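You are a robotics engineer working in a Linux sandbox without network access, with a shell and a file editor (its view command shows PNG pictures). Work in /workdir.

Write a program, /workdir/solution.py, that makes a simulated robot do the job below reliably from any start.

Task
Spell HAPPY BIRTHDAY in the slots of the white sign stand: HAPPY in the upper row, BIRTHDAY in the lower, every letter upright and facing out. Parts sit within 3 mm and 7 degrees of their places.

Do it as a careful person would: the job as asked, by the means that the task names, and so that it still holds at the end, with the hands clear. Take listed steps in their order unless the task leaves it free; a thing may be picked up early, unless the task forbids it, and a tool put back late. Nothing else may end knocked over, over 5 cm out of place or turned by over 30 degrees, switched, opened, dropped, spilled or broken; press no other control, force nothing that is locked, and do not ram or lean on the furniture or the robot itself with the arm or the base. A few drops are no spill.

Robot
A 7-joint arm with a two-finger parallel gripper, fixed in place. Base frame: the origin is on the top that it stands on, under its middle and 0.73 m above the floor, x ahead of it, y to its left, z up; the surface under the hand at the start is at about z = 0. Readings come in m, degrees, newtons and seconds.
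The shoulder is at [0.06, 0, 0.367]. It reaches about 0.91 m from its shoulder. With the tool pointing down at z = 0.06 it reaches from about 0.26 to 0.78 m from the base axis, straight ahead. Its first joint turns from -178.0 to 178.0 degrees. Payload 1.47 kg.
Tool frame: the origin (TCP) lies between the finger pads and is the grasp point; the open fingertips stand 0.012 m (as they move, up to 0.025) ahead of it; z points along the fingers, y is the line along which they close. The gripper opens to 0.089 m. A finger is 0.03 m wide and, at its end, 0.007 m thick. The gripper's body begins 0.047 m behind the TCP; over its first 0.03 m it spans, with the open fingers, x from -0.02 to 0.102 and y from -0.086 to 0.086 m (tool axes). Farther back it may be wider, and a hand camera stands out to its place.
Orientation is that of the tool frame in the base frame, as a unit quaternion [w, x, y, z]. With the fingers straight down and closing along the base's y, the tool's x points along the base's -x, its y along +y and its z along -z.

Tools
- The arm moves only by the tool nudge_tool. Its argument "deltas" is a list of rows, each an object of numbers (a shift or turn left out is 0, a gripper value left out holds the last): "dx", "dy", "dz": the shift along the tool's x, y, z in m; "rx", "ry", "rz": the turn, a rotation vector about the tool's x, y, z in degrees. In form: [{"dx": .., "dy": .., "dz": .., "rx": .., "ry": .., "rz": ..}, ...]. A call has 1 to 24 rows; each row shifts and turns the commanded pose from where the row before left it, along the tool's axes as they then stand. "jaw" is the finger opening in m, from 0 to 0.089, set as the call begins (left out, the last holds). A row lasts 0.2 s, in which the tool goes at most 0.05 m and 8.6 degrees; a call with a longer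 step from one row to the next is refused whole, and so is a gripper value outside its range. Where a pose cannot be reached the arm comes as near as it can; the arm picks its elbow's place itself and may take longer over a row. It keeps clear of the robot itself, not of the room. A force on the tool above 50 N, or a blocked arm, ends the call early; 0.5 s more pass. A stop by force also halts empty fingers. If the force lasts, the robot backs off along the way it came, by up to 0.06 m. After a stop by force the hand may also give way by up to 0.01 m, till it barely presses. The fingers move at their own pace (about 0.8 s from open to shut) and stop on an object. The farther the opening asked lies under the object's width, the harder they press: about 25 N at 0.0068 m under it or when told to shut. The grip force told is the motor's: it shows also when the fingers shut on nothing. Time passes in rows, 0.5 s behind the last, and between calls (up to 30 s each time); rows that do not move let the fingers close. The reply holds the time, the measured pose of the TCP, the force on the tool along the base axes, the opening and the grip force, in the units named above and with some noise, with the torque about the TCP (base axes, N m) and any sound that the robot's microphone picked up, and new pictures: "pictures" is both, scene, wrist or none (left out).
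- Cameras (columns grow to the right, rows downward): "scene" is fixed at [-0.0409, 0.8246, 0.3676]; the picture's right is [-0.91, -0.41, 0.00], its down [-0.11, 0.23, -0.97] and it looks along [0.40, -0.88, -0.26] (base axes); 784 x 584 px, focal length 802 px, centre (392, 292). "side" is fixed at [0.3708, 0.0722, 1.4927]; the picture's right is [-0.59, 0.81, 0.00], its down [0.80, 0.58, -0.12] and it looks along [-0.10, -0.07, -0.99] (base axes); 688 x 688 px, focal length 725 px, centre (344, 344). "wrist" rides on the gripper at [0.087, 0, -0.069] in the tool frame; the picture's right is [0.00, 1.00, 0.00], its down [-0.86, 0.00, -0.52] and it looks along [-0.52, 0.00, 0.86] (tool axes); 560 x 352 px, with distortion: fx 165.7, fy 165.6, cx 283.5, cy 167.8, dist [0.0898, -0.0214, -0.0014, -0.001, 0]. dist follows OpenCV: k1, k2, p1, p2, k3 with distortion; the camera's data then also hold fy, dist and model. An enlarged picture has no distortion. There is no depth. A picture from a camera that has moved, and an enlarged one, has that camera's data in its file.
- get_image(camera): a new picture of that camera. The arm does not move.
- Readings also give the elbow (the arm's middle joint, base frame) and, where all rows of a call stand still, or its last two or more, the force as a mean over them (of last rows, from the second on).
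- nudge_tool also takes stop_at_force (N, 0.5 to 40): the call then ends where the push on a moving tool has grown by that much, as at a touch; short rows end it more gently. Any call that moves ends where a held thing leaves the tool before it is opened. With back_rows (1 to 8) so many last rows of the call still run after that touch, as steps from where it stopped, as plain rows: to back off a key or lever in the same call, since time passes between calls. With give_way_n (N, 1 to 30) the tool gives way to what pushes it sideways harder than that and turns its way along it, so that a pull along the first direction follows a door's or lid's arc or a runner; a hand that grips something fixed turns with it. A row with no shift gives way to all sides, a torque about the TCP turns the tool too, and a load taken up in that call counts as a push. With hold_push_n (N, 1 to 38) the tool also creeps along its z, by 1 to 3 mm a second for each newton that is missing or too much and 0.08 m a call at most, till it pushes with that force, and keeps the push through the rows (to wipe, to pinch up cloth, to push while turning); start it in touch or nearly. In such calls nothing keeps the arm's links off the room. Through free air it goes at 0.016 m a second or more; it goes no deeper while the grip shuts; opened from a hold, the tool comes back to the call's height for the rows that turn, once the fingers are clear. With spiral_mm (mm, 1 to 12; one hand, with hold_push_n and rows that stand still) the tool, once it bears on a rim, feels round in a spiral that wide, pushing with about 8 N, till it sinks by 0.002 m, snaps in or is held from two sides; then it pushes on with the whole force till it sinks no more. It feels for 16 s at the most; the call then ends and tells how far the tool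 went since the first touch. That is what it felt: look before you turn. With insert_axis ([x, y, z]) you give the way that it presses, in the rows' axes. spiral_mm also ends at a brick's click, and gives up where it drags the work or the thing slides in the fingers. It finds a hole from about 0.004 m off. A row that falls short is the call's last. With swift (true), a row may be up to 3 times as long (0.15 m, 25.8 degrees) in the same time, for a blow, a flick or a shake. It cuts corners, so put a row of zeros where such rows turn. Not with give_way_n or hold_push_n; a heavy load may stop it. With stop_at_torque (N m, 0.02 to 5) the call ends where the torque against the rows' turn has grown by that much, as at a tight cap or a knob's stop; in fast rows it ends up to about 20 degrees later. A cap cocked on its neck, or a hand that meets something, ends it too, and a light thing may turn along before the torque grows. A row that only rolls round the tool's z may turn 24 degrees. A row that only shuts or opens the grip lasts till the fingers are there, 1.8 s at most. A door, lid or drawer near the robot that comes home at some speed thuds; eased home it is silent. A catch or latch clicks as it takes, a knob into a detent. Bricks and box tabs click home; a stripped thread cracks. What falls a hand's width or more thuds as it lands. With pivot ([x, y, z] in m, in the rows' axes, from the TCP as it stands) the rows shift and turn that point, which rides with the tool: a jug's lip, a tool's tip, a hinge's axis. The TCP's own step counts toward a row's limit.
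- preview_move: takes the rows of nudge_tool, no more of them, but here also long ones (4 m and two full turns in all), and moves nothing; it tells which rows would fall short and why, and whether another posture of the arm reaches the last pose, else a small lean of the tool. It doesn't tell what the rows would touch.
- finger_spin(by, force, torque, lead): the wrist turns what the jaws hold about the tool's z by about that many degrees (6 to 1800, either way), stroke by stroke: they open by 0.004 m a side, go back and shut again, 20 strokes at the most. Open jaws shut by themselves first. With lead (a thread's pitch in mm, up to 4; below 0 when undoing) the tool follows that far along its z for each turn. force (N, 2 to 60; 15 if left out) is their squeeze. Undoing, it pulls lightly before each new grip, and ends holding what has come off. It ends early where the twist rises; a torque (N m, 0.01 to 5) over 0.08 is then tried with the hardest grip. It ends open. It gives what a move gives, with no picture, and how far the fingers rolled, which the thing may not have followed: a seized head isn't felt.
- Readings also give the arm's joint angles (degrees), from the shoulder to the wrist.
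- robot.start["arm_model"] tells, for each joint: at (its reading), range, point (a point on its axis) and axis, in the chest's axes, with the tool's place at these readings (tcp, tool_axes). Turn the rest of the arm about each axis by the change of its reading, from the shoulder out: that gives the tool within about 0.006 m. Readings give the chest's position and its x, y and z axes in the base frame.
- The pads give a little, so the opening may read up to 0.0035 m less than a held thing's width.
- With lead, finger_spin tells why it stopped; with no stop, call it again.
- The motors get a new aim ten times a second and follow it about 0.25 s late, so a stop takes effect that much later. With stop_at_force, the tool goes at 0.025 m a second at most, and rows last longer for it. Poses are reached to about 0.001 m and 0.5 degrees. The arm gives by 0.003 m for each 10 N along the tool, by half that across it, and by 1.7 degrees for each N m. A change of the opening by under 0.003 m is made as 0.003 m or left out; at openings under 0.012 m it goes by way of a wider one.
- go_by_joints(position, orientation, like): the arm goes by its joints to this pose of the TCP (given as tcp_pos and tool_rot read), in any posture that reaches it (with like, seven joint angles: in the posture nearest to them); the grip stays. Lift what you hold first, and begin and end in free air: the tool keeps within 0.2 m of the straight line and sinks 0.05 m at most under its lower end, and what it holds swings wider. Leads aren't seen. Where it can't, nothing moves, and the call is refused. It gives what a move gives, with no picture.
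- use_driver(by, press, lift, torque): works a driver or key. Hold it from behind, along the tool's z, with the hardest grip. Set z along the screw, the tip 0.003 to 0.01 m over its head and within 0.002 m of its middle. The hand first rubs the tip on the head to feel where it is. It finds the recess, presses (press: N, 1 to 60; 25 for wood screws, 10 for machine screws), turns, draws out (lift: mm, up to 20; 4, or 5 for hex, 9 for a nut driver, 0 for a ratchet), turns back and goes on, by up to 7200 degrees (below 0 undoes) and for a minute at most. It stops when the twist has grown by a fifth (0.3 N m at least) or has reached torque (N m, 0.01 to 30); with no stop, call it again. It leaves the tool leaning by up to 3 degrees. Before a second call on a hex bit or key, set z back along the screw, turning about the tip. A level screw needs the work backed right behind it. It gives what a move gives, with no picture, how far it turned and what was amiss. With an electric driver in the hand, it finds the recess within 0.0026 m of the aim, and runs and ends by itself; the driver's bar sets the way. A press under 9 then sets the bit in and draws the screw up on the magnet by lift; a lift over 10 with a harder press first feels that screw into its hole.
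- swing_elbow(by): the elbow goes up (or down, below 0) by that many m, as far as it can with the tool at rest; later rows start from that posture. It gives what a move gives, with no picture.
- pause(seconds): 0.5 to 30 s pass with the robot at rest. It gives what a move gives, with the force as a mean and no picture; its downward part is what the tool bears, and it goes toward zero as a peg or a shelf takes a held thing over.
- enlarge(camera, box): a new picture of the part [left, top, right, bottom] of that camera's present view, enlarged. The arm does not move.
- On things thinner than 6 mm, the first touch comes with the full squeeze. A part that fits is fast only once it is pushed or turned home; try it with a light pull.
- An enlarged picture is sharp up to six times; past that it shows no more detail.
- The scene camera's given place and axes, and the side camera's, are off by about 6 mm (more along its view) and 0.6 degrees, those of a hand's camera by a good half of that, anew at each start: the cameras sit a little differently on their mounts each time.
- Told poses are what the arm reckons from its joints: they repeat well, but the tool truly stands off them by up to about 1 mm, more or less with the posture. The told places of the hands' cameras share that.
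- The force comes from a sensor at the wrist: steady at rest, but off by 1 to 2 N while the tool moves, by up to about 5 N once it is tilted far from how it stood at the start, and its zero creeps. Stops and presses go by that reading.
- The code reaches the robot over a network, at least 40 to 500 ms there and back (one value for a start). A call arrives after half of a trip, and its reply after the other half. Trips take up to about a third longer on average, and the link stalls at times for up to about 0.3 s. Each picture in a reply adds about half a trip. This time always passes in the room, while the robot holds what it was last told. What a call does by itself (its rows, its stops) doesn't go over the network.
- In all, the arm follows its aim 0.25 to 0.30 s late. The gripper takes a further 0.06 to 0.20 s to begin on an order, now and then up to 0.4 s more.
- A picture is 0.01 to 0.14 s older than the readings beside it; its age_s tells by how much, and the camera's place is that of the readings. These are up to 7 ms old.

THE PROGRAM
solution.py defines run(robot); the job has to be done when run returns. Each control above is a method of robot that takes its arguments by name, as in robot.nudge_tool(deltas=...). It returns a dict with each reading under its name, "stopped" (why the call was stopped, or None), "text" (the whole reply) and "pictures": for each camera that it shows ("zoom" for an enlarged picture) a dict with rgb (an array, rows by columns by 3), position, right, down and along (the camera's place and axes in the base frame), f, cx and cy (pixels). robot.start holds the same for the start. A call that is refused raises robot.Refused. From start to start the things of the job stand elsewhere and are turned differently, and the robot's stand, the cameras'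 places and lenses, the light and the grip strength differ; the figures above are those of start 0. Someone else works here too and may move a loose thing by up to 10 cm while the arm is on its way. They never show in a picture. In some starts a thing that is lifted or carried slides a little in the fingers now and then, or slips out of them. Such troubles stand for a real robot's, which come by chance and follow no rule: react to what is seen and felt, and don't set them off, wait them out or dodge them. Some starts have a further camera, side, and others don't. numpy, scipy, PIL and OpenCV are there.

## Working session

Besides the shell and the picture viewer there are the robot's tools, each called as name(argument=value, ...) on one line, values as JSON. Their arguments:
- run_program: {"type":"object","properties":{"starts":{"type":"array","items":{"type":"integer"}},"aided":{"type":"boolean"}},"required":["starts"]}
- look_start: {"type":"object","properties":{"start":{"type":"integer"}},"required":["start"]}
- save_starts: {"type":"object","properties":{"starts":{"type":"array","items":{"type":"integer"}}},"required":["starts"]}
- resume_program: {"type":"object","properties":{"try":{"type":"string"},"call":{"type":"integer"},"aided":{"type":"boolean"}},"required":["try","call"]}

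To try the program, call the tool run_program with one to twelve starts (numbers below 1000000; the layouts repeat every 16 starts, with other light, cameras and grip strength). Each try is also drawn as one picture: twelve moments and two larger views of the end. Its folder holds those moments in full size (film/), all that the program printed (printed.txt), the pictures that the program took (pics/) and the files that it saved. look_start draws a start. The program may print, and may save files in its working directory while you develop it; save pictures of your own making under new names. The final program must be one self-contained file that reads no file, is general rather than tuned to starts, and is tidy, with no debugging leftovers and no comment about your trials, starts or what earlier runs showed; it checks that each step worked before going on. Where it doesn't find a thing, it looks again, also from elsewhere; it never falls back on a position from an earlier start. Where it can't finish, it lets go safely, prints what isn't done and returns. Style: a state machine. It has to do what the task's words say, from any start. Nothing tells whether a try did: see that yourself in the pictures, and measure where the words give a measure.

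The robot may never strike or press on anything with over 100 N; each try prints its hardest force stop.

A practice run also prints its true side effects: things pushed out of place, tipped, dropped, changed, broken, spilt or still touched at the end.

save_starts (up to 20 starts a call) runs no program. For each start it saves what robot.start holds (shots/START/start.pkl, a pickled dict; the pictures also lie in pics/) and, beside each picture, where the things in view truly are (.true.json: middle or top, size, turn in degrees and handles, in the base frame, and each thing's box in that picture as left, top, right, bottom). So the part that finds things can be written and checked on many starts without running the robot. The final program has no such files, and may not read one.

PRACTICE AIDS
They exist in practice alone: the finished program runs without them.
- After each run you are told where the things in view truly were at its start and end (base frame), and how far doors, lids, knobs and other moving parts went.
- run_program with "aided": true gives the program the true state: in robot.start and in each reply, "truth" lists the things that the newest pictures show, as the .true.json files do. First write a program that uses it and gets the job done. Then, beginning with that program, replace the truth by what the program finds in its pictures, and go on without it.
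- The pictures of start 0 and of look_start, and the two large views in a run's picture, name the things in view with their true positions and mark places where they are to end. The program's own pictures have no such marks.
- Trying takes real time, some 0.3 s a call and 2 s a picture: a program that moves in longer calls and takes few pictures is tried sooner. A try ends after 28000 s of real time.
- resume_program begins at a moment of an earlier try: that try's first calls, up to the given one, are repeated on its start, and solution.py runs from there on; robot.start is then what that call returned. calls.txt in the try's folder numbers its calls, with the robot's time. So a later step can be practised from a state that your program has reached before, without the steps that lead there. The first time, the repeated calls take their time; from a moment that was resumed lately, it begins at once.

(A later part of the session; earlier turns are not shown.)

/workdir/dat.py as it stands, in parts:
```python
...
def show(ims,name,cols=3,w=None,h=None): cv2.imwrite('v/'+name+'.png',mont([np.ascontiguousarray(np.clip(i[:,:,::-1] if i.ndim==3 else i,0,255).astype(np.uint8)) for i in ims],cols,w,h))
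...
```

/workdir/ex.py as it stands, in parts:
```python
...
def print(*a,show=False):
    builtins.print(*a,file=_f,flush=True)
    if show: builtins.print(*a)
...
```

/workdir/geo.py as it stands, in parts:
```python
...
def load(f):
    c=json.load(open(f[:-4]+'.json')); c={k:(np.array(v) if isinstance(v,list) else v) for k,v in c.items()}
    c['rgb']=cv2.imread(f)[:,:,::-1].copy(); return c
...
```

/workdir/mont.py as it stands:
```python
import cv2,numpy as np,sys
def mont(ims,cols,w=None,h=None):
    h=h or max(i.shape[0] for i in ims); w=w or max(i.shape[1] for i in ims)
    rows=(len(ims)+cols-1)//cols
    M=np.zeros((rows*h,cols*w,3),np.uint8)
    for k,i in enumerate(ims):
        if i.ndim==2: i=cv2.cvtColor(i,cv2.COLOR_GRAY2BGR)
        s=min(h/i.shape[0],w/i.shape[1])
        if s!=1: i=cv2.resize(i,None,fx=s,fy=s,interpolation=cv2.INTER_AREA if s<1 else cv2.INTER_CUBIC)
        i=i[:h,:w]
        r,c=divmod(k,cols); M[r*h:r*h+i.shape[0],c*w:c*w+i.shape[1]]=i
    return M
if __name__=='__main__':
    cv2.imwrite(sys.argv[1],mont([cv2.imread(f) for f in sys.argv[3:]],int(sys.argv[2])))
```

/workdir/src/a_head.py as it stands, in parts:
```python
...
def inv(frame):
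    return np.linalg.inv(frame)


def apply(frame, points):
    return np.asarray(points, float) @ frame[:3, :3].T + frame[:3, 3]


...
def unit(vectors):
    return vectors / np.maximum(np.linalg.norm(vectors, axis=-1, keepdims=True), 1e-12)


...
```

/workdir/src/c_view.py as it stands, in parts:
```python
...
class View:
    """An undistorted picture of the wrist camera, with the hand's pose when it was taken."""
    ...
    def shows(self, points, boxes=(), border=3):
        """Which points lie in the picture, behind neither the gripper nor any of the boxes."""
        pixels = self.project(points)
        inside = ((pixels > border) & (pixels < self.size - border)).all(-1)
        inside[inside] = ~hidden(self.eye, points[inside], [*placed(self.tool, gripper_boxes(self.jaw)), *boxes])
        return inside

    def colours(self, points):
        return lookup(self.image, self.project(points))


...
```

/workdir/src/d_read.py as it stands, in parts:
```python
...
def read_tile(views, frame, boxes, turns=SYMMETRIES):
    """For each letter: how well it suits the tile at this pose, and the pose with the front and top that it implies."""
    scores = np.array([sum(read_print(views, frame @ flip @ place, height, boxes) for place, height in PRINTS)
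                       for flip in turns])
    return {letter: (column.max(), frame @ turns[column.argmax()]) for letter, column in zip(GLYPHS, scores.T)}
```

```bash
cd /workdir && cat src/c_view.py src/d_fit.py
```

```text
# ---------------------------------------------------------------- pictures

TIP_OPEN, TIP_SHUT, JAW_MAX = 0.012, 0.025, 0.089
WORK_AREA = np.array([[0.05, -0.88], [0.9, 0.88]])
CELL = 0.0025
ROBOT_BOXES = [(shift(0, 0.0375, 0.05), np.array([0.137, 0.1725, 0.05])),
               (shift(0, 0, 0.25), np.array([0.09, 0.09, 0.25]))]


def camera_pose(picture):
    result = shift(*picture["position"])
    result[:3, :3] = Rotation.from_matrix(np.array([picture[k] for k in ("right", "down", "along")]).T).as_matrix()
    return result


def tip_reach(jaw):
    """How far the fingertips stand ahead of the TCP."""
    return TIP_SHUT - (TIP_SHUT - TIP_OPEN) * (jaw / JAW_MAX) ** 2.5


def gripper_boxes(jaw):
    """Boxes (pose in the tool frame, half size) that cover the gripper's body, fingers and finger links."""
    tip, boxes = tip_reach(jaw), [(shift(z=-0.1), np.array([0.037, 0.06, 0.056]))]
    for side in (1, -1):
        for thick, front, back in ((0.009, 0.002, 0.014), (0.015, -0.010, 0.03), (0.026, -0.024, 0.05),
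                                   (0.05, -0.040, 0.09)):
            middle = shift(y=side * (jaw / 2 - 0.001 + thick / 2), z=tip + (front - back) / 2)
            boxes.append((middle, np.array([0.017, thick / 2 + 0.001, (front + back) / 2])))
    return boxes


def placed(frame, boxes):
    return [(frame @ middle, half) for middle, half in boxes]


def hidden(eye, points, boxes):
    """Which points are hidden from the eye by any of the boxes."""
    result = np.zeros(len(points), bool)
    for frame, half in boxes:
        back = inv(frame)
        origin = apply(back, eye)
        ray = apply(back, points) - origin
        ray[np.abs(ray) < 1e-9] = 1e-9
        one, other = (-half - origin) / ray, (half - origin) / ray
        enter, leave = np.minimum(one, other).max(1), np.maximum(one, other).min(1)
        result |= (enter < leave) & (enter < 1) & (leave > 0)
    return result


def lookup(image, pixels):
    """Interpolate an image at an array of pixel positions."""
    flat = (pixels.reshape(-1, 2) - 0.5).astype(np.float32)
    grid = np.pad(flat, ((0, -len(flat) % 256 + 256), (0, 0))).reshape(-1, 256, 2)
    values = cv2.remap(image, grid, None, cv2.INTER_LINEAR, borderMode=cv2.BORDER_REPLICATE)
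    return values.reshape(-1, *image.shape[2:])[:len(flat)].reshape(*pixels.shape[:-1], *image.shape[2:])


class View:
    """An undistorted picture of the wrist camera, with the hand's pose when it was taken."""

    def __init__(self, picture, tool, mount, jaw):
        self.image = cv2.GaussianBlur(picture["rgb"].astype(np.float32), (0, 0), 0.7)
        self.size = np.array(self.image.shape[1::-1])
        self.focal, self.centre = picture["f"], np.array([picture["cx"], picture["cy"]])
        self.tool, self.camera, self.jaw = tool, tool @ mount, jaw

    @property
    def eye(self):
        return self.camera[:3, 3]

    def project(self, points):
        local = apply(inv(self.camera), points)
        return self.centre + self.focal * local[..., :2] / np.maximum(local[..., 2:], 1e-4)

    def shows(self, points, boxes=(), border=3):
        """Which points lie in the picture, behind neither the gripper nor any of the boxes."""
        pixels = self.project(points)
        inside = ((pixels > border) & (pixels < self.size - border)).all(-1)
        inside[inside] = ~hidden(self.eye, points[inside], [*placed(self.tool, gripper_boxes(self.jaw)), *boxes])
        return inside

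    def colours(self, points):
        return lookup(self.image, self.project(points))


def table_grid(z):
    xs, ys = (np.arange(low, high, CELL) for low, high in WORK_AREA.T)
    return np.stack(np.broadcast_arrays(xs[:, None], ys, z), -1)


def top_views(views, z):
    """Each view laid on the plane at height z, with the table's colour as (1, 1, 1), and how sharp it is there."""
    grid = table_grid(z)
    pictures, weights = [], []
    for view in views:
        weight = view.shows(grid, ROBOT_BOXES) * (view.focal * (view.eye[2] - z)
                                                  / ((grid - view.eye) ** 2).sum(-1)) ** 3
        picture = view.colours(grid)
        sample = picture[::4, ::4][weight[::4, ::4] > 0.15 * weight.max()]
        warm = sample[sample[:, 0] > 1.25 * sample[:, 2]]
        pictures.append(picture / np.median(warm if len(warm) > 50 else sample, axis=0))
        weights.append(weight)
    return np.array(pictures), np.array(weights)


def mosaic(views, z):
    pictures, weights = top_views(views, z)
    return (((pictures * weights[..., None]).sum(0) + 1) / (weights.sum(0)[..., None] + 1)).astype(np.float32)


# ---------------------------------------------------------------- the things

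TILE = np.array([0.014, 0.006, 0.026])
TILE_ROUNDING = 0.0012
ROWS = (("BIRTHDAY", -0.031, 0.024), ("HAPPY", 0.030, 0.066))
SLOT, SLOT_PITCH, SLOT_DEPTH = np.array([0.0155, 0.0075]), 0.035, 0.012
SLOTS = [(letter, shift((i - (len(word) - 1) / 2) * SLOT_PITCH, y, z))
         for word, y, z in ROWS for i, letter in enumerate(word)]
STAND_BOXES = [(shift(0, -0.026, 0.012), np.array([0.15, 0.028, 0.012])),
               (shift(0, 0.028, 0.033), np.array([0.15, 0.026, 0.033]))]
RACK_TOP, RACKED_Z = 0.019, 0.035
RACKS = [(shift(0, y, RACK_TOP - 0.005), np.array([0.12, 0.016, 0.005])) for y in (-0.055, 0.055)]
POCKETS = [shift(x, y, RACKED_Z) for y in (-0.055, 0.055) for x in (-0.093, -0.031, 0.031, 0.093)]


def shrunk(boxes, by):
    return [(frame, half - by) for frame, half in boxes]


def bounds(boxes, margin=0.0):
    return np.concatenate([apply(frame, corners(half + margin)) for frame, half in boxes])


# ---------------------------------------------------------------- finding the stand and the boards from afar


def match(layers, count, turns):
    """The best places for a pattern. A layer is a top view and its patches (middle, half size, weight)."""
    reach = np.arange(-72, 73) * CELL
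    grid = np.stack(np.broadcast_arrays(reach[:, None], reach, 0), -1)
    best = best_yaw = np.full(layers[0][0].shape, -np.inf)
    for yaw in turns:
        local, score = apply(turn(z=-yaw), grid)[..., :2], 0
        for picture, patches in layers:
            kernel = np.zeros(grid.shape[:2], np.float32)
            for middle, half, weight in patches:
                inside = np.clip((half - np.abs(local - middle[:2])) / CELL + 0.5, 0, 1).prod(-1)
                kernel += weight * inside / inside.sum()
            score = score + cv2.filter2D(picture, -1, kernel, borderType=cv2.BORDER_REPLICATE)
        best, best_yaw = np.maximum(best, score), np.where(score > best, yaw, best_yaw)
    found, places = [], table_grid(0)
    for _ in range(count):
        cell = np.unravel_index(np.argmax(best), best.shape)
        found.append((best[cell], pose(places[cell], (0, 0, best_yaw[cell]))))
        best = np.where(np.linalg.norm(places - places[cell], axis=-1) < 0.16, -np.inf, best)
    return found


def stand_candidates(views):
    """Places that show two white steps with rows of slots in them: (score, frame), best first."""
    layers = []
    for (word, y, z), (step, half) in zip(ROWS, STAND_BOXES):
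        picture = mosaic(views, z)
        white = np.clip(picture[..., 2] / picture[..., 0] - 1, 0, 0.6) * np.clip(2 * picture[..., 2] - 1, 0, 1)
        span = len(word) * SLOT_PITCH / 2
        layers.append((white, [(step[:3, 3], half[:2] - 0.002, 1.6), (np.array([0, y]), (span, 0.006), -0.8),
                               (step[:3, 3], half[:2] + 0.02, -0.5)]))
    return match(layers, 3, range(0, 360, 3))


def board_candidates(views):
    """Places that show two light racks on a dark board: (score, frame), best first."""
    dark = np.clip((0.9 - mosaic(views, RACK_TOP)[..., 0]) / 0.25, 0, 1)
    patches = [(rack[:3, 3], half[:2] - 0.002, -0.5) for rack, half in RACKS]
    patches += [(np.array([0, y]), (0.13, 0.01), 0.25) for y in (-0.088, -0.022, 0.022, 0.088)]
    patches += [(np.array([x, 0]), (0.008, 0.1), -0.15) for x in (-0.152, 0.152)]
    return match([(dark, patches)], 4, range(0, 180, 3))


# ---------------------------------------------------------------- fitting models to edges

PROFILE_STEP = 0.5


def likeness(colours, colour):
    """From 0 to 1: how well colours could be the given one under other light."""
    colours, colour = colours + 12, colour + 12
    angle = np.degrees(np.arccos(np.clip(unit(colours) @ unit(colour), -1, 1)))
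    brightness = np.log(np.linalg.norm(colours, axis=-1) / np.linalg.norm(colour))
    return np.exp(-0.5 * (angle / 7) ** 2 - 0.5 * (brightness / 0.6) ** 2)


def ahead(profiles, pixels):
    """The profiles read that many pixels farther inward."""
    count = profiles.shape[1]
    return profiles[:, np.clip(np.arange(count) + round(pixels / PROFILE_STEP), 0, count - 1)]


def rectangle(frame, half, spacing, bright):
    """Edge samples (point, direction, way to the brighter side) of a rectangle that is bright (1) or dark (-1)."""
    samples = []
    for axis, side in itertools.product((0, 1), (1, -1)):
        along, out = np.eye(3)[axis], side * np.eye(3)[1 - axis]
        for step in np.linspace(-1, 1, int(2 * half[axis] / spacing) + 2) * (half[axis] - 0.003):
            samples.append([apply(frame, along * step + out * half[1 - axis]), along, -bright * out])
    return samples


class StandModel:
    """The rims of the slots and the borders of the two steps."""

    boxes = shrunk(STAND_BOXES, 0.0005)
    samples = np.array([sample for _, slot in SLOTS for sample in rectangle(slot, SLOT, 0.007, -1)]
                       + [sample for step, half in STAND_BOXES
                          for sample in rectangle(step @ shift(z=half[2]), half, 0.014, 1)
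                          if sample[0][2] > 0.05 or sample[0][1] < 0.0])

    def edges(self, eye):
        return self.samples

    @staticmethod
    def strength(profiles):
        blue = profiles[..., 2]
        white = np.clip(4 * ahead(blue / (profiles.max(-1) + 1), 2.5) - 2.4, 0, 1)
        return np.maximum(ahead(blue, 1) - ahead(blue, -1), 0) * white / 25


class BlockModel:
    """The outline and the creases of a block with rounded edges whose faces show the given colours."""

    boxes = []

    def __init__(self, palette, half=TILE, rounding=TILE_ROUNDING):
        self.palette, self.half, self.rounding = palette, half, rounding

    def edges(self, eye):
        core, samples = self.half - self.rounding, []
        for axis, one, other in itertools.product(range(3), (1, -1), (1, -1)):
            along, first, second = np.roll(np.eye(3), -axis, 0) * [[1], [one], [other]]
            middle = (first + second) * core
            least, most = sorted(((eye - middle) @ first, (eye - middle) @ second))
            if least < self.rounding < most:
                out, count = unit(np.cross(along, eye - middle)), 7 + int(core[axis] / 0.005)
                out *= np.sign(out @ middle)
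            elif least > 0.3 * most > 0:
                out, count = unit(first + second), 4
            else:
                continue
            for step in np.linspace(-1, 1, count) * (core[axis] - 0.001):
                samples.append([middle + along * step + out * self.rounding, along, -out])
        return np.array(samples)

    def strength(self, profiles):
        like = np.max([likeness(profiles, colour) for colour in self.palette], axis=0)
        inside, outside = ahead(like, 3), ahead(like, -3)
        contrast = np.linalg.norm(ahead(profiles, 1) - ahead(profiles, -1), axis=-1)
        return contrast * np.minimum(2 * inside, 1) * np.clip(0.7 + 2 * (inside - outside), 0.1, 1) / 20


def edge_profiles(views, model, frame, mount_change, steps, boxes):
    """For each visible edge sample: the edge strength along its normal, and how the parameters move it there."""
    moves = [pose(step[:3], step[3:6]) for step in np.diag(steps)[:, :6]]
    mount_moves = [pose(step[:3], step[3:]) for step in np.diag(steps)[:, 6:]]
    found = []
    for view in views:
        def pixels(points, move=np.eye(4), mount_move=np.eye(4)):
            camera = view.camera @ mount_change @ mount_move
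            return view.project(apply(view.camera @ inv(camera) @ frame @ move, points))

        samples = model.edges(apply(inv(frame), view.eye))
        seen = view.shows(apply(frame, samples[:, 0]), [*placed(frame, model.boxes), *boxes], border=8)
        points, along, inward = samples[seen].transpose(1, 0, 2)
        here = pixels(points)
        normal = unit(pixels(points + 1e-4 * along) - here)[:, ::-1] * [1, -1]
        normal *= np.sign(((pixels(points + 1e-4 * inward) - here) * normal).sum(1, keepdims=True))
        slope = np.stack([((pixels(points, *pair) - here) * normal).sum(1) for pair in zip(moves, mount_moves)], 1)
        found.append((view, here, normal, slope))
    return found


def search_step(strength, offsets, slope, state, share, dice):
    """The parameter step that lays the most samples on edges, found by ever narrower random draws."""
    mean, scatter = np.zeros(len(state)), np.eye(len(state)) * share
    blur = max(np.median(np.linalg.norm(slope, axis=1)) * share / 2, 1.0)
    for _ in range(7):
        width = int(blur / PROFILE_STEP) * 2 + 1
        soft = cv2.dilate(np.tanh(strength).astype(np.float32), np.ones((1, width), np.uint8))
        soft = gaussian_filter1d(soft, width / 4, axis=1)
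        steps = mean + dice.normal(0, 1, (1200, len(state))) @ scatter
        index = np.clip(np.rint((steps @ slope.T - offsets[0]) / PROFILE_STEP).astype(int), 0, len(offsets) - 1)
        score = soft[np.arange(len(slope)), index].mean(1) - 0.004 * ((state + steps) ** 2).sum(1)
        elite = steps[np.argsort(-score)[:60]]
        mean = elite.mean(0)
        scatter = 1.3 * np.linalg.cholesky(np.cov(elite.T) + 1e-8 * np.eye(len(state))).T
        blur = max(blur * 0.6, 0.5)
    return mean


def polish_step(strength, offsets, slope, state):
    """The parameter step that lays the samples on their nearest edges, and the share that then lie on one."""
    rows = np.arange(len(slope))
    peak = np.clip((strength * np.exp(-0.5 * (offsets / 2.5) ** 2)).argmax(1), 2, len(offsets) - 3)
    for _ in range(2):
        peak = np.clip(peak + np.sign(strength[rows, peak + 1] - strength[rows, peak - 1]).astype(int), 2,
                       len(offsets) - 3)
    near = peak[:, None] + np.arange(-2, 3)
    top = strength[rows[:, None], near]
    mass = top - top.min(1, keepdims=True) + 1e-9
    error, trust = (mass * offsets[near]).sum(1) / mass.sum(1), np.minimum(top.max(1), 1)
    step = np.zeros(len(state))
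    for _ in range(8):
        weight = 3 * trust / (1 + ((error - slope @ step) / 0.8) ** 2)
        step = np.linalg.solve(slope.T @ (slope * weight[:, None]) + np.eye(len(state)),
                               slope.T @ (weight * error) - state)
    return step, np.mean((np.abs(error - slope @ step) < 1.5) & (trust > 0.3))


def fit(views, model, frame, spread, boxes=(), mount_spread=(0,) * 6):
    """Move a frame until its model's edges lie on those in the views.

    `spread` and `mount_spread` tell how far off the frame and the camera's mount may be, as shifts and turns.
    Returns the frame, the share of the visible samples that lie on an edge, and the change of the mount.
    """
    spread, state, dice = np.array([*spread, *mount_spread], float), np.zeros(12), np.random.default_rng(0)
    support = 0.0

    def frames():
        change = state * spread
        return frame @ pose(change[:3], change[3:6]), pose(change[6:9], change[9:])

    for share in (1.0, 0.3, 0, 0, 0):
        found = edge_profiles(views, model, *frames(), 0.01 * spread, boxes)
        slope = 100 * np.concatenate([entry[3] for entry in found])
        if len(slope) < 12:
            return frame, 0.0, np.eye(4)
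        reach = np.clip(np.ceil(3 * share * np.linalg.norm(slope, axis=1).max()), 8, 150)
        offsets = np.arange(-reach, reach + 0.1, PROFILE_STEP)
        strength = model.strength(np.concatenate([
            lookup(view.image, here[:, None] + normal[:, None] * offsets[:, None]) for view, here, normal, _ in found]))
        if share:
            state = state + search_step(strength, offsets, slope, state, share, dice)
        else:
            step, support = polish_step(strength, offsets, slope, state)
            state = state + step
    return frames()[0], support, frames()[1]


def face_points(half, spacing):
    """Points on the six faces of a block, and the faces' normals there."""
    points, normals = [], []
    for axis, side in itertools.product(range(3), (1, -1)):
        counts = [1 if i == axis else int(round(2 * half[i] / spacing)) for i in range(3)]
        face = (np.indices(counts).reshape(3, -1).T + 0.5) / counts * 2 - 1
        face[:, axis] = side
        points.append(face * half)
        normals.append(np.tile(side * np.eye(3)[axis], (len(face), 1)))
    return np.concatenate(points), np.concatenate(normals)


def palette_at(views, frame, boxes=()):
    """The main colour of each face that a tile at this pose would show, the largest in the picture first."""
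    points, normals = face_points(TILE, 0.002)
    faces = []
    for view, normal in itertools.product(views, np.r_[np.eye(3), -np.eye(3)]):
        facing = unit(apply(inv(frame), view.eye)) @ normal
        shown = apply(frame, points[normals @ normal > 0.5])
        colours = view.colours(shown[view.shows(shown, boxes)]) if facing > 0.3 else []
        if len(colours) >= 20:
            like = max((likeness(colours, choice) for choice in colours[::len(colours) // 12]), key=np.sum)
            faces.append((facing * like.sum(), np.median(colours[like > 0.5], axis=0)))
    return [colour for _, colour in sorted(faces, key=lambda face: -face[0])]
```

```bash
cd /workdir && cat src/d_read.py src/e_arm.py && cat dat.py
```

```text
# ---------------------------------------------------------------- reading letters

# The strokes of the capitals, as runs of points "xy" on a grid from 0 to 8, y down.
STROKES = {
    "A": "08 20 60 88, 16 76", "B": "54 83 81 50 00 08 58 87 85 54 04", "C": "82 81 50 30 01 07 38 58 87 86",
    "D": "00 08 58 87 81 50 00", "E": "70 10 18 78, 14 74", "F": "70 10 18, 14 74",
    "G": "82 81 50 30 01 07 38 88 84 64", "H": "00 08, 80 88, 04 84", "I": "40 48", "J": "80 87 58 38 07",
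    "K": "00 08, 80 34 88", "L": "10 18 78", "M": "08 00 46 80 88", "N": "08 00 88 80",
    "O": "30 01 07 38 58 87 81 50 30", "P": "08 00 50 81 83 54 04", "Q": "89 58 87 81 50 30 01 07 38 58",
    "R": "08 00 50 81 83 54 04, 54 85 88", "S": "81 50 30 01 02 86 87 58 38 07", "T": "00 80, 40 48",
    "U": "00 07 38 58 87 80", "V": "00 48 80", "W": "00 28 41 68 80", "X": "00 88, 80 08",
    "Y": "00 45 80, 45 48", "Z": "00 80 08 88"}
# Where a tile bears its letter: a frame with x to the right, y down and z into the face, and the letter's height.
PRINTS = [(shift(0, -TILE[1], 0.0055) @ turn(x=-90), 0.030), (shift(z=TILE[2]) @ turn(x=180), 0.0095)]
# The turns that leave a tile's shape as it was.
SYMMETRIES = [np.eye(4), turn(z=180), turn(x=180), turn(y=180)]
GLYPH_HEIGHT = 40


def details(ink):
    """A picture of ink without its finest grain and its broad shading."""
    return cv2.GaussianBlur(ink, (0, 0), 0.5) - 0.7 * cv2.GaussianBlur(ink, (0, 0), 3)


def glyph(strokes, size):
    """A bold, narrow capital with a small margin."""
    fine = np.zeros((184, 112), np.float32)
    for run in strokes.split(","):
        points = (np.array([[int(digit) for digit in point] for point in run.split()]) - 4) * size + [56, 92]
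        cv2.polylines(fine, [np.rint(points).astype(np.int32)], False, 1, 7)
    fine = cv2.dilate(fine, np.ones((19, 25), np.uint8))
    return details(cv2.GaussianBlur(cv2.resize(fine, None, fx=0.25, fy=0.25, interpolation=cv2.INTER_AREA),
                                    (0, 0), 0.7))


GLYPHS = {letter: [glyph(strokes, size) for size in ([(9, 13)] if letter in "MW" else [(5.4, 16.7), (6.1, 16.7)])]
          for letter, strokes in STROKES.items()}


def read_print(views, frame, height, boxes):
    """For each letter, how strongly the sharpest view speaks for (above 0) or against it being at this place."""
    down, across = np.meshgrid(np.arange(-25.5, 26), np.arange(-16.5, 17), indexing="ij")
    points = apply(frame, np.stack([across, down, 0 * down], -1) * height / GLYPH_HEIGHT)
    best, sharpness = None, 0
    for view in views:
        eye = apply(inv(frame), view.eye)
        facing = -unit(eye)[2]
        pixels = view.focal * height * facing / np.linalg.norm(eye)
        if facing > 0.3 and pixels > sharpness and view.shows(points[5:-5:3, 5:-5:3], boxes).mean() > 0.9:
            best, sharpness = view, pixels
    if best is None:
        return np.zeros(len(GLYPHS))
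    patch = best.colours(points)
    ground = np.median(np.concatenate([patch[6:-6, :4], patch[6:-6, -4:]], 1), axis=(0, 1))
    ink = np.linalg.norm(patch - ground, axis=-1).astype(np.float32)
    inked = min(ink[6:-6, 6:-6].std() / (6 + 0.06 * np.linalg.norm(ground)), 1)
    ink = details(ink)
    alike = np.array([max(cv2.matchTemplate(ink, shape, cv2.TM_CCOEFF_NORMED).max() for shape in shapes)
                      for shapes in GLYPHS.values()])
    return (alike * inked - 0.5) * min(sharpness / 40, 1)


def read_tile(views, frame, boxes, turns=SYMMETRIES):
    """For each letter: how well it suits the tile at this pose, and the pose with the front and top that it implies."""
    scores = np.array([sum(read_print(views, frame @ flip @ place, height, boxes) for place, height in PRINTS)
                       for flip in turns])
    return {letter: (column.max(), frame @ turns[column.argmax()]) for letter, column in zip(GLYPHS, scores.T)}

# ---------------------------------------------------------------- moving

TRAVEL_Z = 0.19


class Setback(Exception):
    """A step did not work out."""


class Arm:
    """Keeps track of the arm's state and turns poses into calls."""

    def __init__(self, robot):
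        self.robot = robot
        self.note(robot.start)
        self.aim = self.tool
        self.lens = robot.start["pictures"]["wrist"]
        self.mount = inv(self.tool) @ camera_pose(self.lens)

    def note(self, reply):
        self.tool = shift(*reply["tcp_pos"])
        self.tool[:3, :3] = Rotation.from_quat(np.roll(reply["tool_rot"], -1)).as_matrix()
        self.joints = np.array(reply["joint angles"], float)
        self.jaw = reply["grip_width"]
        self.force = np.array(reply["ft_force"], float)
        self.reply = reply

    def arrived(self, target):
        """Whether the last move ended at its target; if not, the next one starts from where the tool is."""
        distance, angle = apart(self.tool, target)
        reached = not self.reply["stopped"] and distance < 0.002 and angle < 1.5
        self.aim = target if reached else self.tool
        return reached

    def rows(self, targets, step):
        rows, now = [], self.aim
        for target in targets:
            distance, angle = apart(now, target)
            count = int(np.ceil(max(distance / step, angle / min(8.0, 400 * step), 1)))
            travel, spin = (target[:3, 3] - now[:3, 3]) / count, rotation_of(inv(now) @ target) / count
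            for _ in range(count):
                along = now[:3, :3].T @ travel
                rows.append(dict(zip(("dx", "dy", "dz", "rx", "ry", "rz"), map(float, [*along, *spin]))))
                now = now @ pose(along, spin)
        return rows

    def line(self, *targets, step=0.03, **options):
        """Move straight through the poses; tell whether the last one was reached."""
        rows = self.rows(targets, step)
        for first in range(0, len(rows), 24):
            self.note(self.robot.nudge_tool(deltas=rows[first:first + 24], **options))
            if self.reply["stopped"]:
                break
        return self.arrived(targets[-1])

    def set_jaw(self, jaw):
        self.line(self.aim, jaw=float(jaw))

    def jump(self, target, like, splits=4):
        """Go by the joints to a pose; a way that is refused or swings wide is taken in halves."""
        if splits == 0 or bow(self.joints, like) < 0.14:
            quaternion = np.roll(Rotation.from_matrix(target[:3, :3]).as_quat(), 1)
            try:
                self.note(self.robot.go_by_joints(position=target[:3, 3].tolist(), orientation=quaternion.tolist(),
                                                  like=like.tolist()))
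                return self.arrived(target)
            except self.robot.Refused:
                print("  (refused)", self.joints.round(), like.round())
                if splits == 0:
                    return False
        middle = (self.joints + like) / 2
        return self.jump(tool_at(middle), middle, splits - 1) and self.jump(target, like, splits - 1)

    def travel(self, target, like):
        """Go by the joints to a pose, in the given posture; tell whether it was reached."""
        stops = [self.joints, *turning_stops(self.joints, like), like]
        legs = [route(start, end) for start, end in zip(stops, stops[1:])]
        if any(leg is None for leg in legs):
            return False
        way = [joints for leg in legs for joints in leg]
        return all(self.jump(tool_at(joints), joints) for joints in way[:-1]) and self.jump(target, like)
import pickle,glob,time,os,numpy as np,cv2
from mont import mont
for _f in sorted(glob.glob('src/[a-d]*.py')): exec(compile(open(_f).read(),_f,'exec'))
np.set_printoptions(suppress=True,precision=2,linewidth=200)
RUNS=['runs/012_start4']+sorted(glob.glob('runs/013_*'))
def L(run): return pickle.load(open(run+'/log.pkl','rb'))
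def show(ims,name,cols=3,w=None,h=None): cv2.imwrite('v/'+name+'.png',mont([np.ascontiguousarray(np.clip(i[:,:,::-1] if i.ndim==3 else i,0,255).astype(np.uint8)) for i in ims],cols,w,h))
def told(log):
    m=inv(log[0]['tool'])@camera_pose(log[0]['pic']);return m
def V(r,mount): return View(r['pic'],r['tool'],mount,r['jaw'])
def tp(t): return pose(t['centre'],[0,0,t['yaw']])
def T0(run):
    import json
    return [t for f in glob.glob('shots/%d/pics/*.true.json'%(int(run.split('start')[1])%16)) for t in json.load(open(f))['things']]
def stand_truth(run):
    S=tp([x for x in T0(run) if x['name']=='sign stand'][0]);S[2,3]=0;return S
def err(A,B):
    E=inv(A)@B;return np.r_[E[:3,3]*1000,rotation_of(E)]
def calib(log,run):
    m=told(log);S=stand_truth(run)@pose([0.003,-0.003,0],[0,0,1.5]);vs=[V(r,m) for r in log if r['tag']=='cal']
    S,sup,ch=fit(vs,StandModel(),S,[.005,.005,.0007,.1,.1,2],(),[.002,.002,.003,.4,.4,.4])
    return S,sup,m@ch,ch,len(vs)
def draw(view,model,frame,boxes=(),scale=1):
    im=cv2.resize(view.image,None,fx=scale,fy=scale,interpolation=cv2.INTER_CUBIC);s=model.edges(apply(inv(frame),view.eye));P=apply(frame,s[:,0]);ok=view.shows(P,[*placed(frame,model.boxes),*boxes])
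    for u in view.project(P[ok])*scale-0.5: cv2.circle(im,(int(u[0]*16),int(u[1]*16)),16,(255,0,255),-1,cv2.LINE_8,4)
    return im
```

```bash
cd /workdir && cat ex.py
```

```text
import pickle,time,builtins
_f=open('log.txt','w')
def print(*a,show=False):
    builtins.print(*a,file=_f,flush=True)
    if show: builtins.print(*a)
np.set_printoptions(suppress=True,precision=4,linewidth=200)
def run(robot):
    arm=Arm(robot);log=[]
    T0=robot.start['truth'];st=[t for t in T0 if t['name']=='sign stand'][0];tiles=[t for t in T0 if t['name']=='letter tile']
    print(len(tiles))
    def say(tag,target=None):
        r=arm.reply;e='' if target is None else ((arm.tool[:3,3]-target[:3,3])*1000).round(1)
        print(tag,e,r['joint angles'],'F',r['ft_force'],'g',r['grip_width'],r['grip_force'],'t',r['time_s'],[l for l in r['text'].split('\n') if ': [' not in l and not l.startswith(('time_s','grip_'))] or '')
    def zoom(tag,P=None):
        nonlocal st
        box=[0,0,560,352]
        if P is not None:
            L=arm.lens;c=apply(inv(arm.tool@arm.mount),P);c[:,2]=np.maximum(c[:,2],0.01);xy=c[:,:2]/c[:,2:];r2=np.minimum((xy**2).sum(1,keepdims=True),3)
            uv=xy*(1+L['dist'][0]*r2+L['dist'][1]*r2**2)*L['f']+[L['cx'],L['cy']]
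            box=np.clip(np.r_[uv.min(0),uv.max(0)],0,[560,352,560,352]).tolist()
        r=robot.enlarge(camera='wrist',box=box);log.append(dict(tag=tag,pic=r['pictures']['zoom'],truth=r['truth'],tool=arm.tool,jaw=arm.jaw,joints=arm.joints))
        for t in r['truth']:
            if t['name']=='sign stand':
                if np.linalg.norm(np.subtract(t['centre'],st['centre']))>0.0015: print('STAND MOVED',tag,st['centre'],st['yaw'],t['centre'],t['yaw'],show=True)
                st=t
        return r['truth']
    known=[dict(t) for t in T0];fresh=[]
    def world(tag):
        nonlocal st
        r=robot.get_image(camera='side' if 'side' in robot.start['pictures'] else 'scene');fresh.clear()
        for t in r['truth']:
            if t['name']=='sign stand' and np.linalg.norm(np.subtract(t['centre'],st['centre']))>0.0015: print('STAND MOVED',tag,st['centre'],st['yaw'],t['centre'],t['yaw'],show=True);st=t
            if not any(u['name']==t['name'] and np.linalg.norm(np.subtract(u['centre'],t['centre']))<0.002 for u in known):
                known.append(t);S=pose([*st['centre'][:2],0],[0,0,st['yaw']]);c=apply(inv(S),t['centre'])
                if not(abs(c[0])<0.15 and abs(c[1])<0.05 and t['tilt']<4): print('NEW',tag,t['name'],t['centre'],t['yaw'],t['tilt'],show=True);fresh.append(t)
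    def around(k):
        for t in list(fresh):
            if 'letter' not in t['name']: continue
            for yaw in(0,120,240):
                try: goto([[shift(*t['centre'][:2],0)@turn(z=yaw+d)@shift(-0.04,0,0.2)@DOWN] for d in(0,40,-40)]);zoom(f'fallen{k}',np.add(t['centre'],corners(np.array([0.05,0.05,0.03]))))
                except Setback: pass
    def goto(paths):
        res=[(plan(p),p) for p in paths];res=[(c[i]+3*k,Q[i],p) for k,((c,Q),p) in enumerate(res) for i in range(0,min(len(c),12),4)]
        for c,q,p in sorted(res,key=lambda r:r[0]):
            if arm.travel(p[0],q): print('  goto cost',int(c),q.round());say('  jump',p[0]);return p
            print('  refused',q.round())
        raise Setback
    def approach(T,low):
        out=unit(T[:2,3]-SHOULDER[:2])
        return [[shift(*(out*o))@at_height(T,TRAVEL_Z),at_height(T,low),T] for o in (0,0.06,-0.04,-0.08)]
    try:
        for az in(-50,0,50):
            T=shift(0.06)@turn(z=az)@shift(0.45,0,0.35)@turn(z=90)@DOWN;goto([[T]]);zoom('survey')
        S=pose([*st['centre'][:2],0],[0,0,st['yaw']])
        for yaw in(0,90,180,270):
            P=apply(S@shift(z=0.033),corners(np.array([0.15,0.054,0.033])))
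            try: goto([[S@turn(z=yaw+d)@shift(-0.05,0,0.22)@DOWN] for d in(0,25,-25)]);zoom('cal',P)
            except Setback: print('no cal view')
        C=np.array([t['centre'] for t in tiles]);left=np.array([1,2,6,7,8,9,12]);right=np.array([0,3,4,5,10,11])
        for ids in(left,right):
            B=pose([*((C[ids[[0,1]]].mean(0) if ids is left else (C[5]+C[4])/2)[:2]),0],[0,0,tiles[ids[0]]['yaw']])
            for sg in(-1,1):
                try:
                    goto([[B@shift(0,sg*0.17,0)@turn(z=sg*90+d)@shift(-0.087,0,0.2)@DOWN@turn(y=-tl)] for tl in(15,0) for d in(0,25,-25,70,-70)])
                    for y in(-0.055,0.055): zoom('board',apply(B@shift(0,y,0.035),corners(np.array([0.125,0.02,0.03]))))
                    zoom('boardall',apply(B@shift(0,0,0.035),corners(np.array([0.14,0.17,0.03]))))
                except Setback: print('no board view')
        for k in [5,6,7,8,9,10,11,12,0,1,2,3,4]:
            t=tiles[k];print('== tile',k,t['centre']);world(f'before{k}');around(k)
            def slot():
                S=pose([*st['centre'][:2],0],[0,0,st['yaw']])
                return S@(shift((k-2)*0.035,0.03,0.066) if k<5 else shift((k-8.5)*0.035,-0.031,0.024))
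            tile=pose(t['centre'],[0,0,t['yaw']]);best=None
            for tilt in(0,8,-8,16,-16,22,-22):
                for side in(0,180):
                    G=shift(z=0.024)@turn(z=side)@DOWN@turn(y=tilt)
                    c1=min(path_cost(p) for p in approach(tile@G,0.11))
                    if c1>400:continue
                    c=c1+min(path_cost(p) for p in approach(slot()@shift(z=0.008)@G,0.135 if k>4 else 0.175))+4*abs(tilt)
                    if best is None or c<best[0]:best=(c,G,tilt,side)
                if best and best[0]<4*abs(tilt)+32:break
            if best is None or not np.isfinite(best[0]): print('NO GRASP',k,show=True);continue
            c,G,tilt,side=best;print('  grasp',int(c),tilt,side)
            p=goto(approach(tile@G,0.11));arm.line(p[1],jaw=0.034);say('  hover',p[1])
            tr=zoom(f'hover{k}',apply(tile,corners(np.array([0.04,0.04,0.035]))))
            near=min([u for u in tr if u['name']=='letter tile'],key=lambda u:np.linalg.norm(np.subtract(u['centre'],t['centre'])))
            if np.linalg.norm(np.subtract(near['centre'],t['centre']))>0.0015: print('TILE MOVED',k,t['centre'],near['centre'],near['yaw'],near['tilt'],show=True); zoom('moved'); arm.line(p[0]); continue
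            arm.line(p[2],step=0.01,stop_at_force=5);say('  down',p[2])
            zoom(f'pre{k}',apply(tile,corners(np.array([0.025,0.025,0.035]))))
            arm.set_jaw(0.004);say('  shut',p[2])
            arm.line(p[1],p[0],step=0.02);say('  lift',p[0])
            tr=zoom(f'held{k}',apply(arm.tool@inv(G),corners(np.array([0.022,0.02,0.034]))))
            if arm.jaw<0.007: print('LOST',k,arm.tool[:3,3],arm.reply['text'][-300:],show=True);zoom('lost');arm.set_jaw(0.03);world(f'lost{k}');around(k);continue
            p=goto(approach(slot()@shift(z=0.008)@G,0.135 if k>4 else 0.175));
            tr=zoom(f'arrive{k}')
            if arm.jaw<0.007: print('LOST',k,arm.tool[:3,3],arm.reply['text'][-300:],show=True);zoom('lost');arm.set_jaw(0.03);world(f'lost{k}');around(k);continue
            A=at_height(slot()@G,p[1][2,3]);arm.line(A,step=0.015);say('  over',A)
            zoom(f'over{k}',np.r_[apply(slot(),corners(np.array([0.06,0.05,0.001]))),apply(arm.tool@inv(G),corners(np.array([0.022,0.02,0.034])))])
            A=slot()@shift(z=0.034)@G;arm.line(A,step=0.01,stop_at_force=4);say('  low',A)
            tr=zoom(f'low{k}',np.r_[apply(slot(),corners(np.array([0.035,0.03,0.001]))),apply(arm.tool@inv(G),corners(np.array([0.022,0.02,0.034])))])
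            near=min([u for u in tr if u['name']=='letter tile'],key=lambda u:np.linalg.norm(u['centre']-(arm.tool@inv(G))[:3,3]));e=apply(G@inv(arm.tool),near['centre'])*1000;print('  in hand',k,e.round(1),near['tilt'],show=np.abs(e).max()>2.5 or near['tilt']>2)
            A=slot()@shift(z=0.011)@G;arm.line(A,step=0.004,stop_at_force=12);say('  insert',A);print('  depth',round(1000*(slot()[2,3]-((arm.tool@inv(G))[2,3]-0.026)),1))
            arm.set_jaw(0.024);arm.line(p[1],step=0.015);say('  up',p[1])
            tr=zoom(f'placed{k}',apply(slot()@shift(z=0.01),corners(np.array([0.06,0.04,0.03]))))
            near=min([u for u in tr if u['name']=='letter tile'],key=lambda u:np.linalg.norm(u['centre']-slot()[:3,3]));print('  placed',(apply(inv(slot()),near['centre'])*1000).round(1),near['tilt'],near['yaw'],near['foot_top_z'])
            arm.line(p[0]);say('  away',p[0])
        goto([[pose([*st['centre'][:2],0],[0,0,st['yaw']])@turn(z=yaw)@shift(-0.05,0,0.25)@DOWN] for yaw in (-90,0,180,90)]);zoom('end')
    except Setback: print('GAVE UP',show=True)
    finally:
        pickle.dump(log,open('log.pkl','wb'))
```

View /workdir/start0/pics/000_side.png

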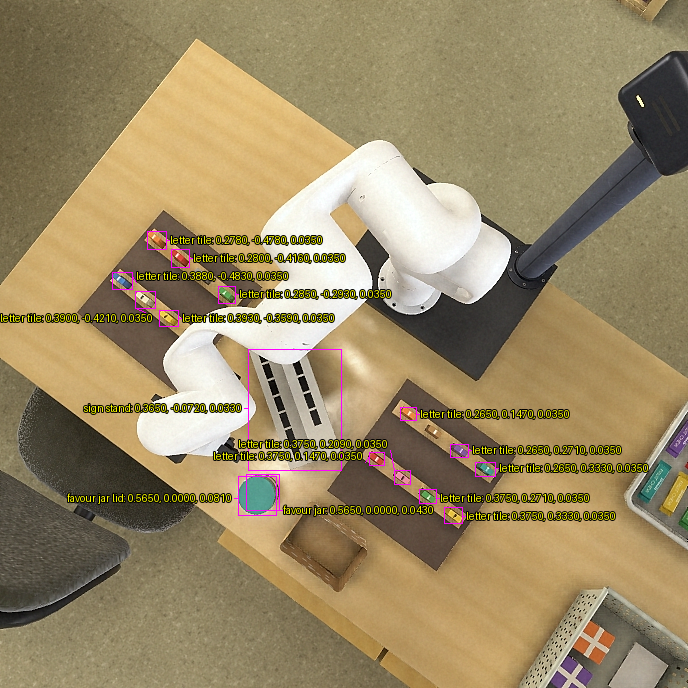

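```bash
cd /workdir && cat /tmp/t2.py; echo ------; cat /tmp/t3.py; echo -----; cat /tmp/t5.py; cat mont.py; ls shots/0 shots/0/pics; nproc; free -g; df -h /workdir
```

```text
from dat import *
import sys
ORDER=[5,6,7,8,9,10,11,12,0,1,2,3,4];E={k:[] for k in('hover','pre','held','over','low','Sover','Slow')};ims=[]
for run in [RUNS[i] for i in(0,1,2,5,6,7)]:
    log=L(run);S,sup,m,ch,n=calib(log,run);D={r['tag']:r for r in log}
    for j,k in enumerate(ORDER):
        if f'low{k}' not in D: continue
        r=D[f'hover{k}'];v=V(r,m);t=min([x for x in r['truth'] if x['name']=='letter tile'],key=lambda x:np.linalg.norm(x['centre'][:2]-r['tool'][:2,3]));T=tp(t)
        rack=[(T@shift(z=-0.026),np.array([.1,.016,.0095]))]+[(T@shift(x),TILE) for x in(-.062,.062)]
        M=BlockModel(palette_at([v],T,rack))
        F,sp,_=fit([v],M,T@pose([.002,-.002,0],[0,0,1]),[.003,.003,.0005,.7,.7,2],rack);E['hover'].append(np.r_[err(T,F),sp])
        v=V(D[f'pre{k}'],m);M=BlockModel(palette_at([v],F,rack));F2,sp,_=fit([v],M,F,[.003,.003,.0005,.7,.7,2],rack);E['pre'].append(np.r_[err(F,F2),sp])
        H=inv(v.tool)@F2;flip=turn(z=180) if (H[0,0]<0) else np.eye(4);H=H@flip
        H0=pose([H[0,3],0,H[2,3]])@turn(y=np.degrees(np.arctan2(-H[2,0],H[0,0])))@DOWN
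        for tag in('held','over','low'):
            v=V(D[f'{tag}{k}'],m);M=BlockModel(palette_at([v],v.tool@H0));G,sp,_=fit([v],M,v.tool@H0,[.003,.0007,.003,.5,3,.5]);E[tag].append(np.r_[err(v.tool@H0@shift(0.014,0,-0.026)*1,G@shift(0.014,0,-0.026)),sp])
            if np.abs(E[tag][-1][:3]-E['held'][-1][:3]).max()>1.0 or sp<0.7: ims.append(draw(v,M,G)[:,170:390]);print(run,tag,k,E[tag][-1],E['held'][-1])
            if tag!='held':
                B=[(G,TILE+.001)]+[(S@SLOTS[i][1]@shift(z=.014),TILE+.0005) for i in range(j)]
                S2,sp,_=fit([v],StandModel(),S,[.0015,.0015,.001,.15,.15,.4],B);E['S'+tag].append(np.r_[err(S@SLOTS[j][1],S2@SLOTS[j][1]),sp])
for k,e in E.items():
    e=np.array(e);print(k,len(e),'mean',np.median(e,0),'std',e.std(0),'max',np.abs(e).max(0)[:6],'minsup',e[:,6].min())
print('low-over tile',(np.array(E['low'])-E['over']).std(0),'over-held',(np.array(E['held'])-E['over']).std(0),'S',(np.array(E['Slow'])-E['Sover']).mean(0),(np.array(E['Slow'])-E['Sover']).std(0))
show(ims[:18],'a',6);pickle.dump(E,open('/tmp/E.pkl','wb'))
------
from dat import *
out=[]
for run in RUNS:
    log=L(run);S,sup,m,ch,n=calib(log,run);vs=[V(r,m) for r in log if r['tag']=='survey'];bv=[V(r,m) for r in log if r['tag']=='board'];t0=time.time()
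    TT=[x for r in log if r['tag'].startswith('board') for x in r['truth'] if 'letter' in x['name'] and 'board' not in x['name']]+[x for x in T0(run) if 'letter' in x['name'] and 'board' not in x['name']]
    E=[];row=[]
    for sc,B in board_candidates(vs)[:2]:
        for i,p in enumerate(POCKETS):
            boxes=placed(B,RACKS)+[(B@q,TILE+.003) for q in POCKETS if q is not p]
            use=[v for v in bv if v.shows((B@p)[None,:3,3]).all() and np.linalg.norm(v.eye-(B@p)[:3,3])<.4]
            pal=palette_at(use,B@p,boxes)
            if not pal: print('nopal');continue
            F,sp,_=fit(use,BlockModel(pal[:3]),B@p,[.006,.006,.002,1.5,1.5,3],boxes)
            t=min(TT,key=lambda x:np.linalg.norm(x['centre']-F[:3,3]));e=err(tp(t),F if abs(heading(inv(tp(t))@F))<90 else F@turn(z=180));E.append(np.r_[e,sp])
            if np.abs(e[:3]).max()>2 or sp<.7: print('   ',i,e,round(sp,2),pal[0],len(use))
            row.append((use,F,boxes,t))
    E=np.array(E);print(run,len(bv),len(E),np.median(E,0),E.std(0),round(time.time()-t0,1));out.append(row)
pickle.dump([[([(v.__dict__|{'image':v.image.astype(np.uint8)}) for v in u],F,b,t) for u,F,b,t in row] for row in out],open('/tmp/inv.pkl','wb'))
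ims=[]
def rect(v,F,o,ex,ey,w,h,res=0.0004):
    X,Y=np.meshgrid(np.arange(-w,w,res)+res/2,np.arange(-h,h,res)+res/2);return v.colours(apply(F,np.array(o)+X[...,None]*ex+Y[...,None]*ey))
for row in(out[1],out[2],out[3]):
    for use,F,b,t in row:
        F=F if abs(heading(inv(tp(t))@F))<90 else F@turn(z=180)
        v=max(use,key=lambda v:-unit(apply(inv(F),v.eye))[1]*v.focal/np.linalg.norm(v.eye-F[:3,3]))
        a=rect(v,F,[0,-.006,0],np.array([1,0,0]),np.array([0,0,-1]),.016,.028);c=rect(v,F,[0,0,.026],np.array([1,0,0]),np.array([0,-1,0]),.008,.008,0.0002)
        ims.append(np.concatenate([c[:,:80],a[:,:80]]))
show(ims,'a',16)
-----
from dat import *
D=pickle.load(open('/tmp/inv.pkl','rb'));res={}
t0=time.time()
for ri,row in enumerate(D):
    s=''
    for use,F,b,t in row:
        vs=[]
        for d in use:
            v=View.__new__(View);v.__dict__=d;v.image=v.image.astype(np.float32);vs.append(v)
        R=read_tile(vs,F,b,SYMMETRIES[:2]);o=sorted(R,key=lambda k:-R[k][0]);ok=abs(heading(inv(tp(t))@R[o[0]][1]))<90
        s+=' %s%s%d>%s%d'%(o[0],'' if ok else '!',100*R[o[0]][0],o[1],100*(R[o[0]][0]-R[o[1]][0]))
    print(s)
print(time.time()-t0)
import cv2,numpy as np,sys
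def mont(ims,cols,w=None,h=None):
    h=h or max(i.shape[0] for i in ims); w=w or max(i.shape[1] for i in ims)
    rows=(len(ims)+cols-1)//cols
    M=np.zeros((rows*h,cols*w,3),np.uint8)
    for k,i in enumerate(ims):
        if i.ndim==2: i=cv2.cvtColor(i,cv2.COLOR_GRAY2BGR)
        s=min(h/i.shape[0],w/i.shape[1])
        if s!=1: i=cv2.resize(i,None,fx=s,fy=s,interpolation=cv2.INTER_AREA if s<1 else cv2.INTER_CUBIC)
        i=i[:h,:w]
        r,c=divmod(k,cols); M[r*h:r*h+i.shape[0],c*w:c*w+i.shape[1]]=i
    return M
if __name__=='__main__':
    cv2.imwrite(sys.argv[1],mont([cv2.imread(f) for f in sys.argv[3:]],int(sys.argv[2])))
shots/0:
pics
start.pkl

shots/0/pics:
000_scene.json
000_scene.png
000_scene.true.json
000_side.json
000_side.png
000_side.true.json
000_wrist.json
000_wrist.png
000_wrist.true.json
2
               total        used        free      shared  buff/cache   available
Mem:               3           0           3           0           0           3
Swap:              0           0           0
Filesystem      Size  Used Avail Use% Mounted on
/dev/vda        252G  2.9G   79G   4% /
```

```bash
cd /workdir && cat > /tmp/t6.py <<'EOF'
from dat import *
D=pickle.load(open('/tmp/inv.pkl','rb'));P={}
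def patch(vs,frame,height,boxes):
    down, across = np.meshgrid(np.arange(-25.5, 26,.25), np.arange(-16.5, 17,.25), indexing="ij")
    points = apply(frame, np.stack([across, down, 0 * down], -1) * height / GLYPH_HEIGHT)
    best,sh=None,0
    for view in vs:
        eye = apply(inv(frame), view.eye);facing = -unit(eye)[2];px = view.focal * height * facing / np.linalg.norm(eye)
        if facing>.3 and px>sh and view.shows(points[20:-20:12,20:-20:12],boxes).mean()>.9: best,sh=view,px
    return (best.colours(points),sh) if best else (None,0)
for ri,row in enumerate(D):
    for use,F,b,t in row:
        vs=[]
        for d in use:
            v=View.__new__(View);v.__dict__=dict(d);v.image=v.image.astype(np.float32);vs.append(v)
        R=read_tile(vs,F,b,SYMMETRIES[:2]);o=max(R,key=lambda k:R[k][0])
        if R[o][0]<.25: continue
        for j,(pl,h) in enumerate(PRINTS):
            p,sh=patch(vs,R[o][1]@pl,h,b)
            if p is not None: P.setdefault((o,j),[]).append((sh,p))
ims=[];ims2=[];ims3=[]
for l in 'ABDHIPRTY':
    a=sorted(P[l,0],key=lambda x:-x[0]);ims.append(a[0][1]);print(l,len(a),[int(x[0]) for x in a][::3],[int(x[0]) for x in sorted(P[l,1],key=lambda x:-x[0])][::3])
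    ims2.append(sorted(P[l,1],key=lambda x:-x[0])[0][1]);g=cv2.resize(GLYPHS[l][0],None,fx=4,fy=4,interpolation=cv2.INTER_CUBIC);ims3.append(np.pad(g*300+80,((11,11),(11,11))))
show(ims+ims2+ims3,'a',9)
EOF
python3 - < /tmp/t6.py
```

```text
A 17 [26, 25, 24, 24, 23, 20] [15, 15, 13, 13, 13, 13]
B 8 [42, 41, 38] [13, 13, 13]
D 8 [46, 43, 41] [15, 15, 14]
H 16 [43, 39, 36, 29, 28, 26] [17, 15, 15, 13, 13, 12]
I 7 [30, 26, 24] [17, 16, 14]
P 17 [45, 44, 42, 26, 25, 24] [15, 15, 14, 13, 13, 13]
R 8 [44, 41, 38] [15, 14, 14]
T 8 [43, 42, 40] [15, 14, 13]
Y 17 [45, 41, 40, 26, 24, 23] [15, 15, 15, 13, 13, 13]
```

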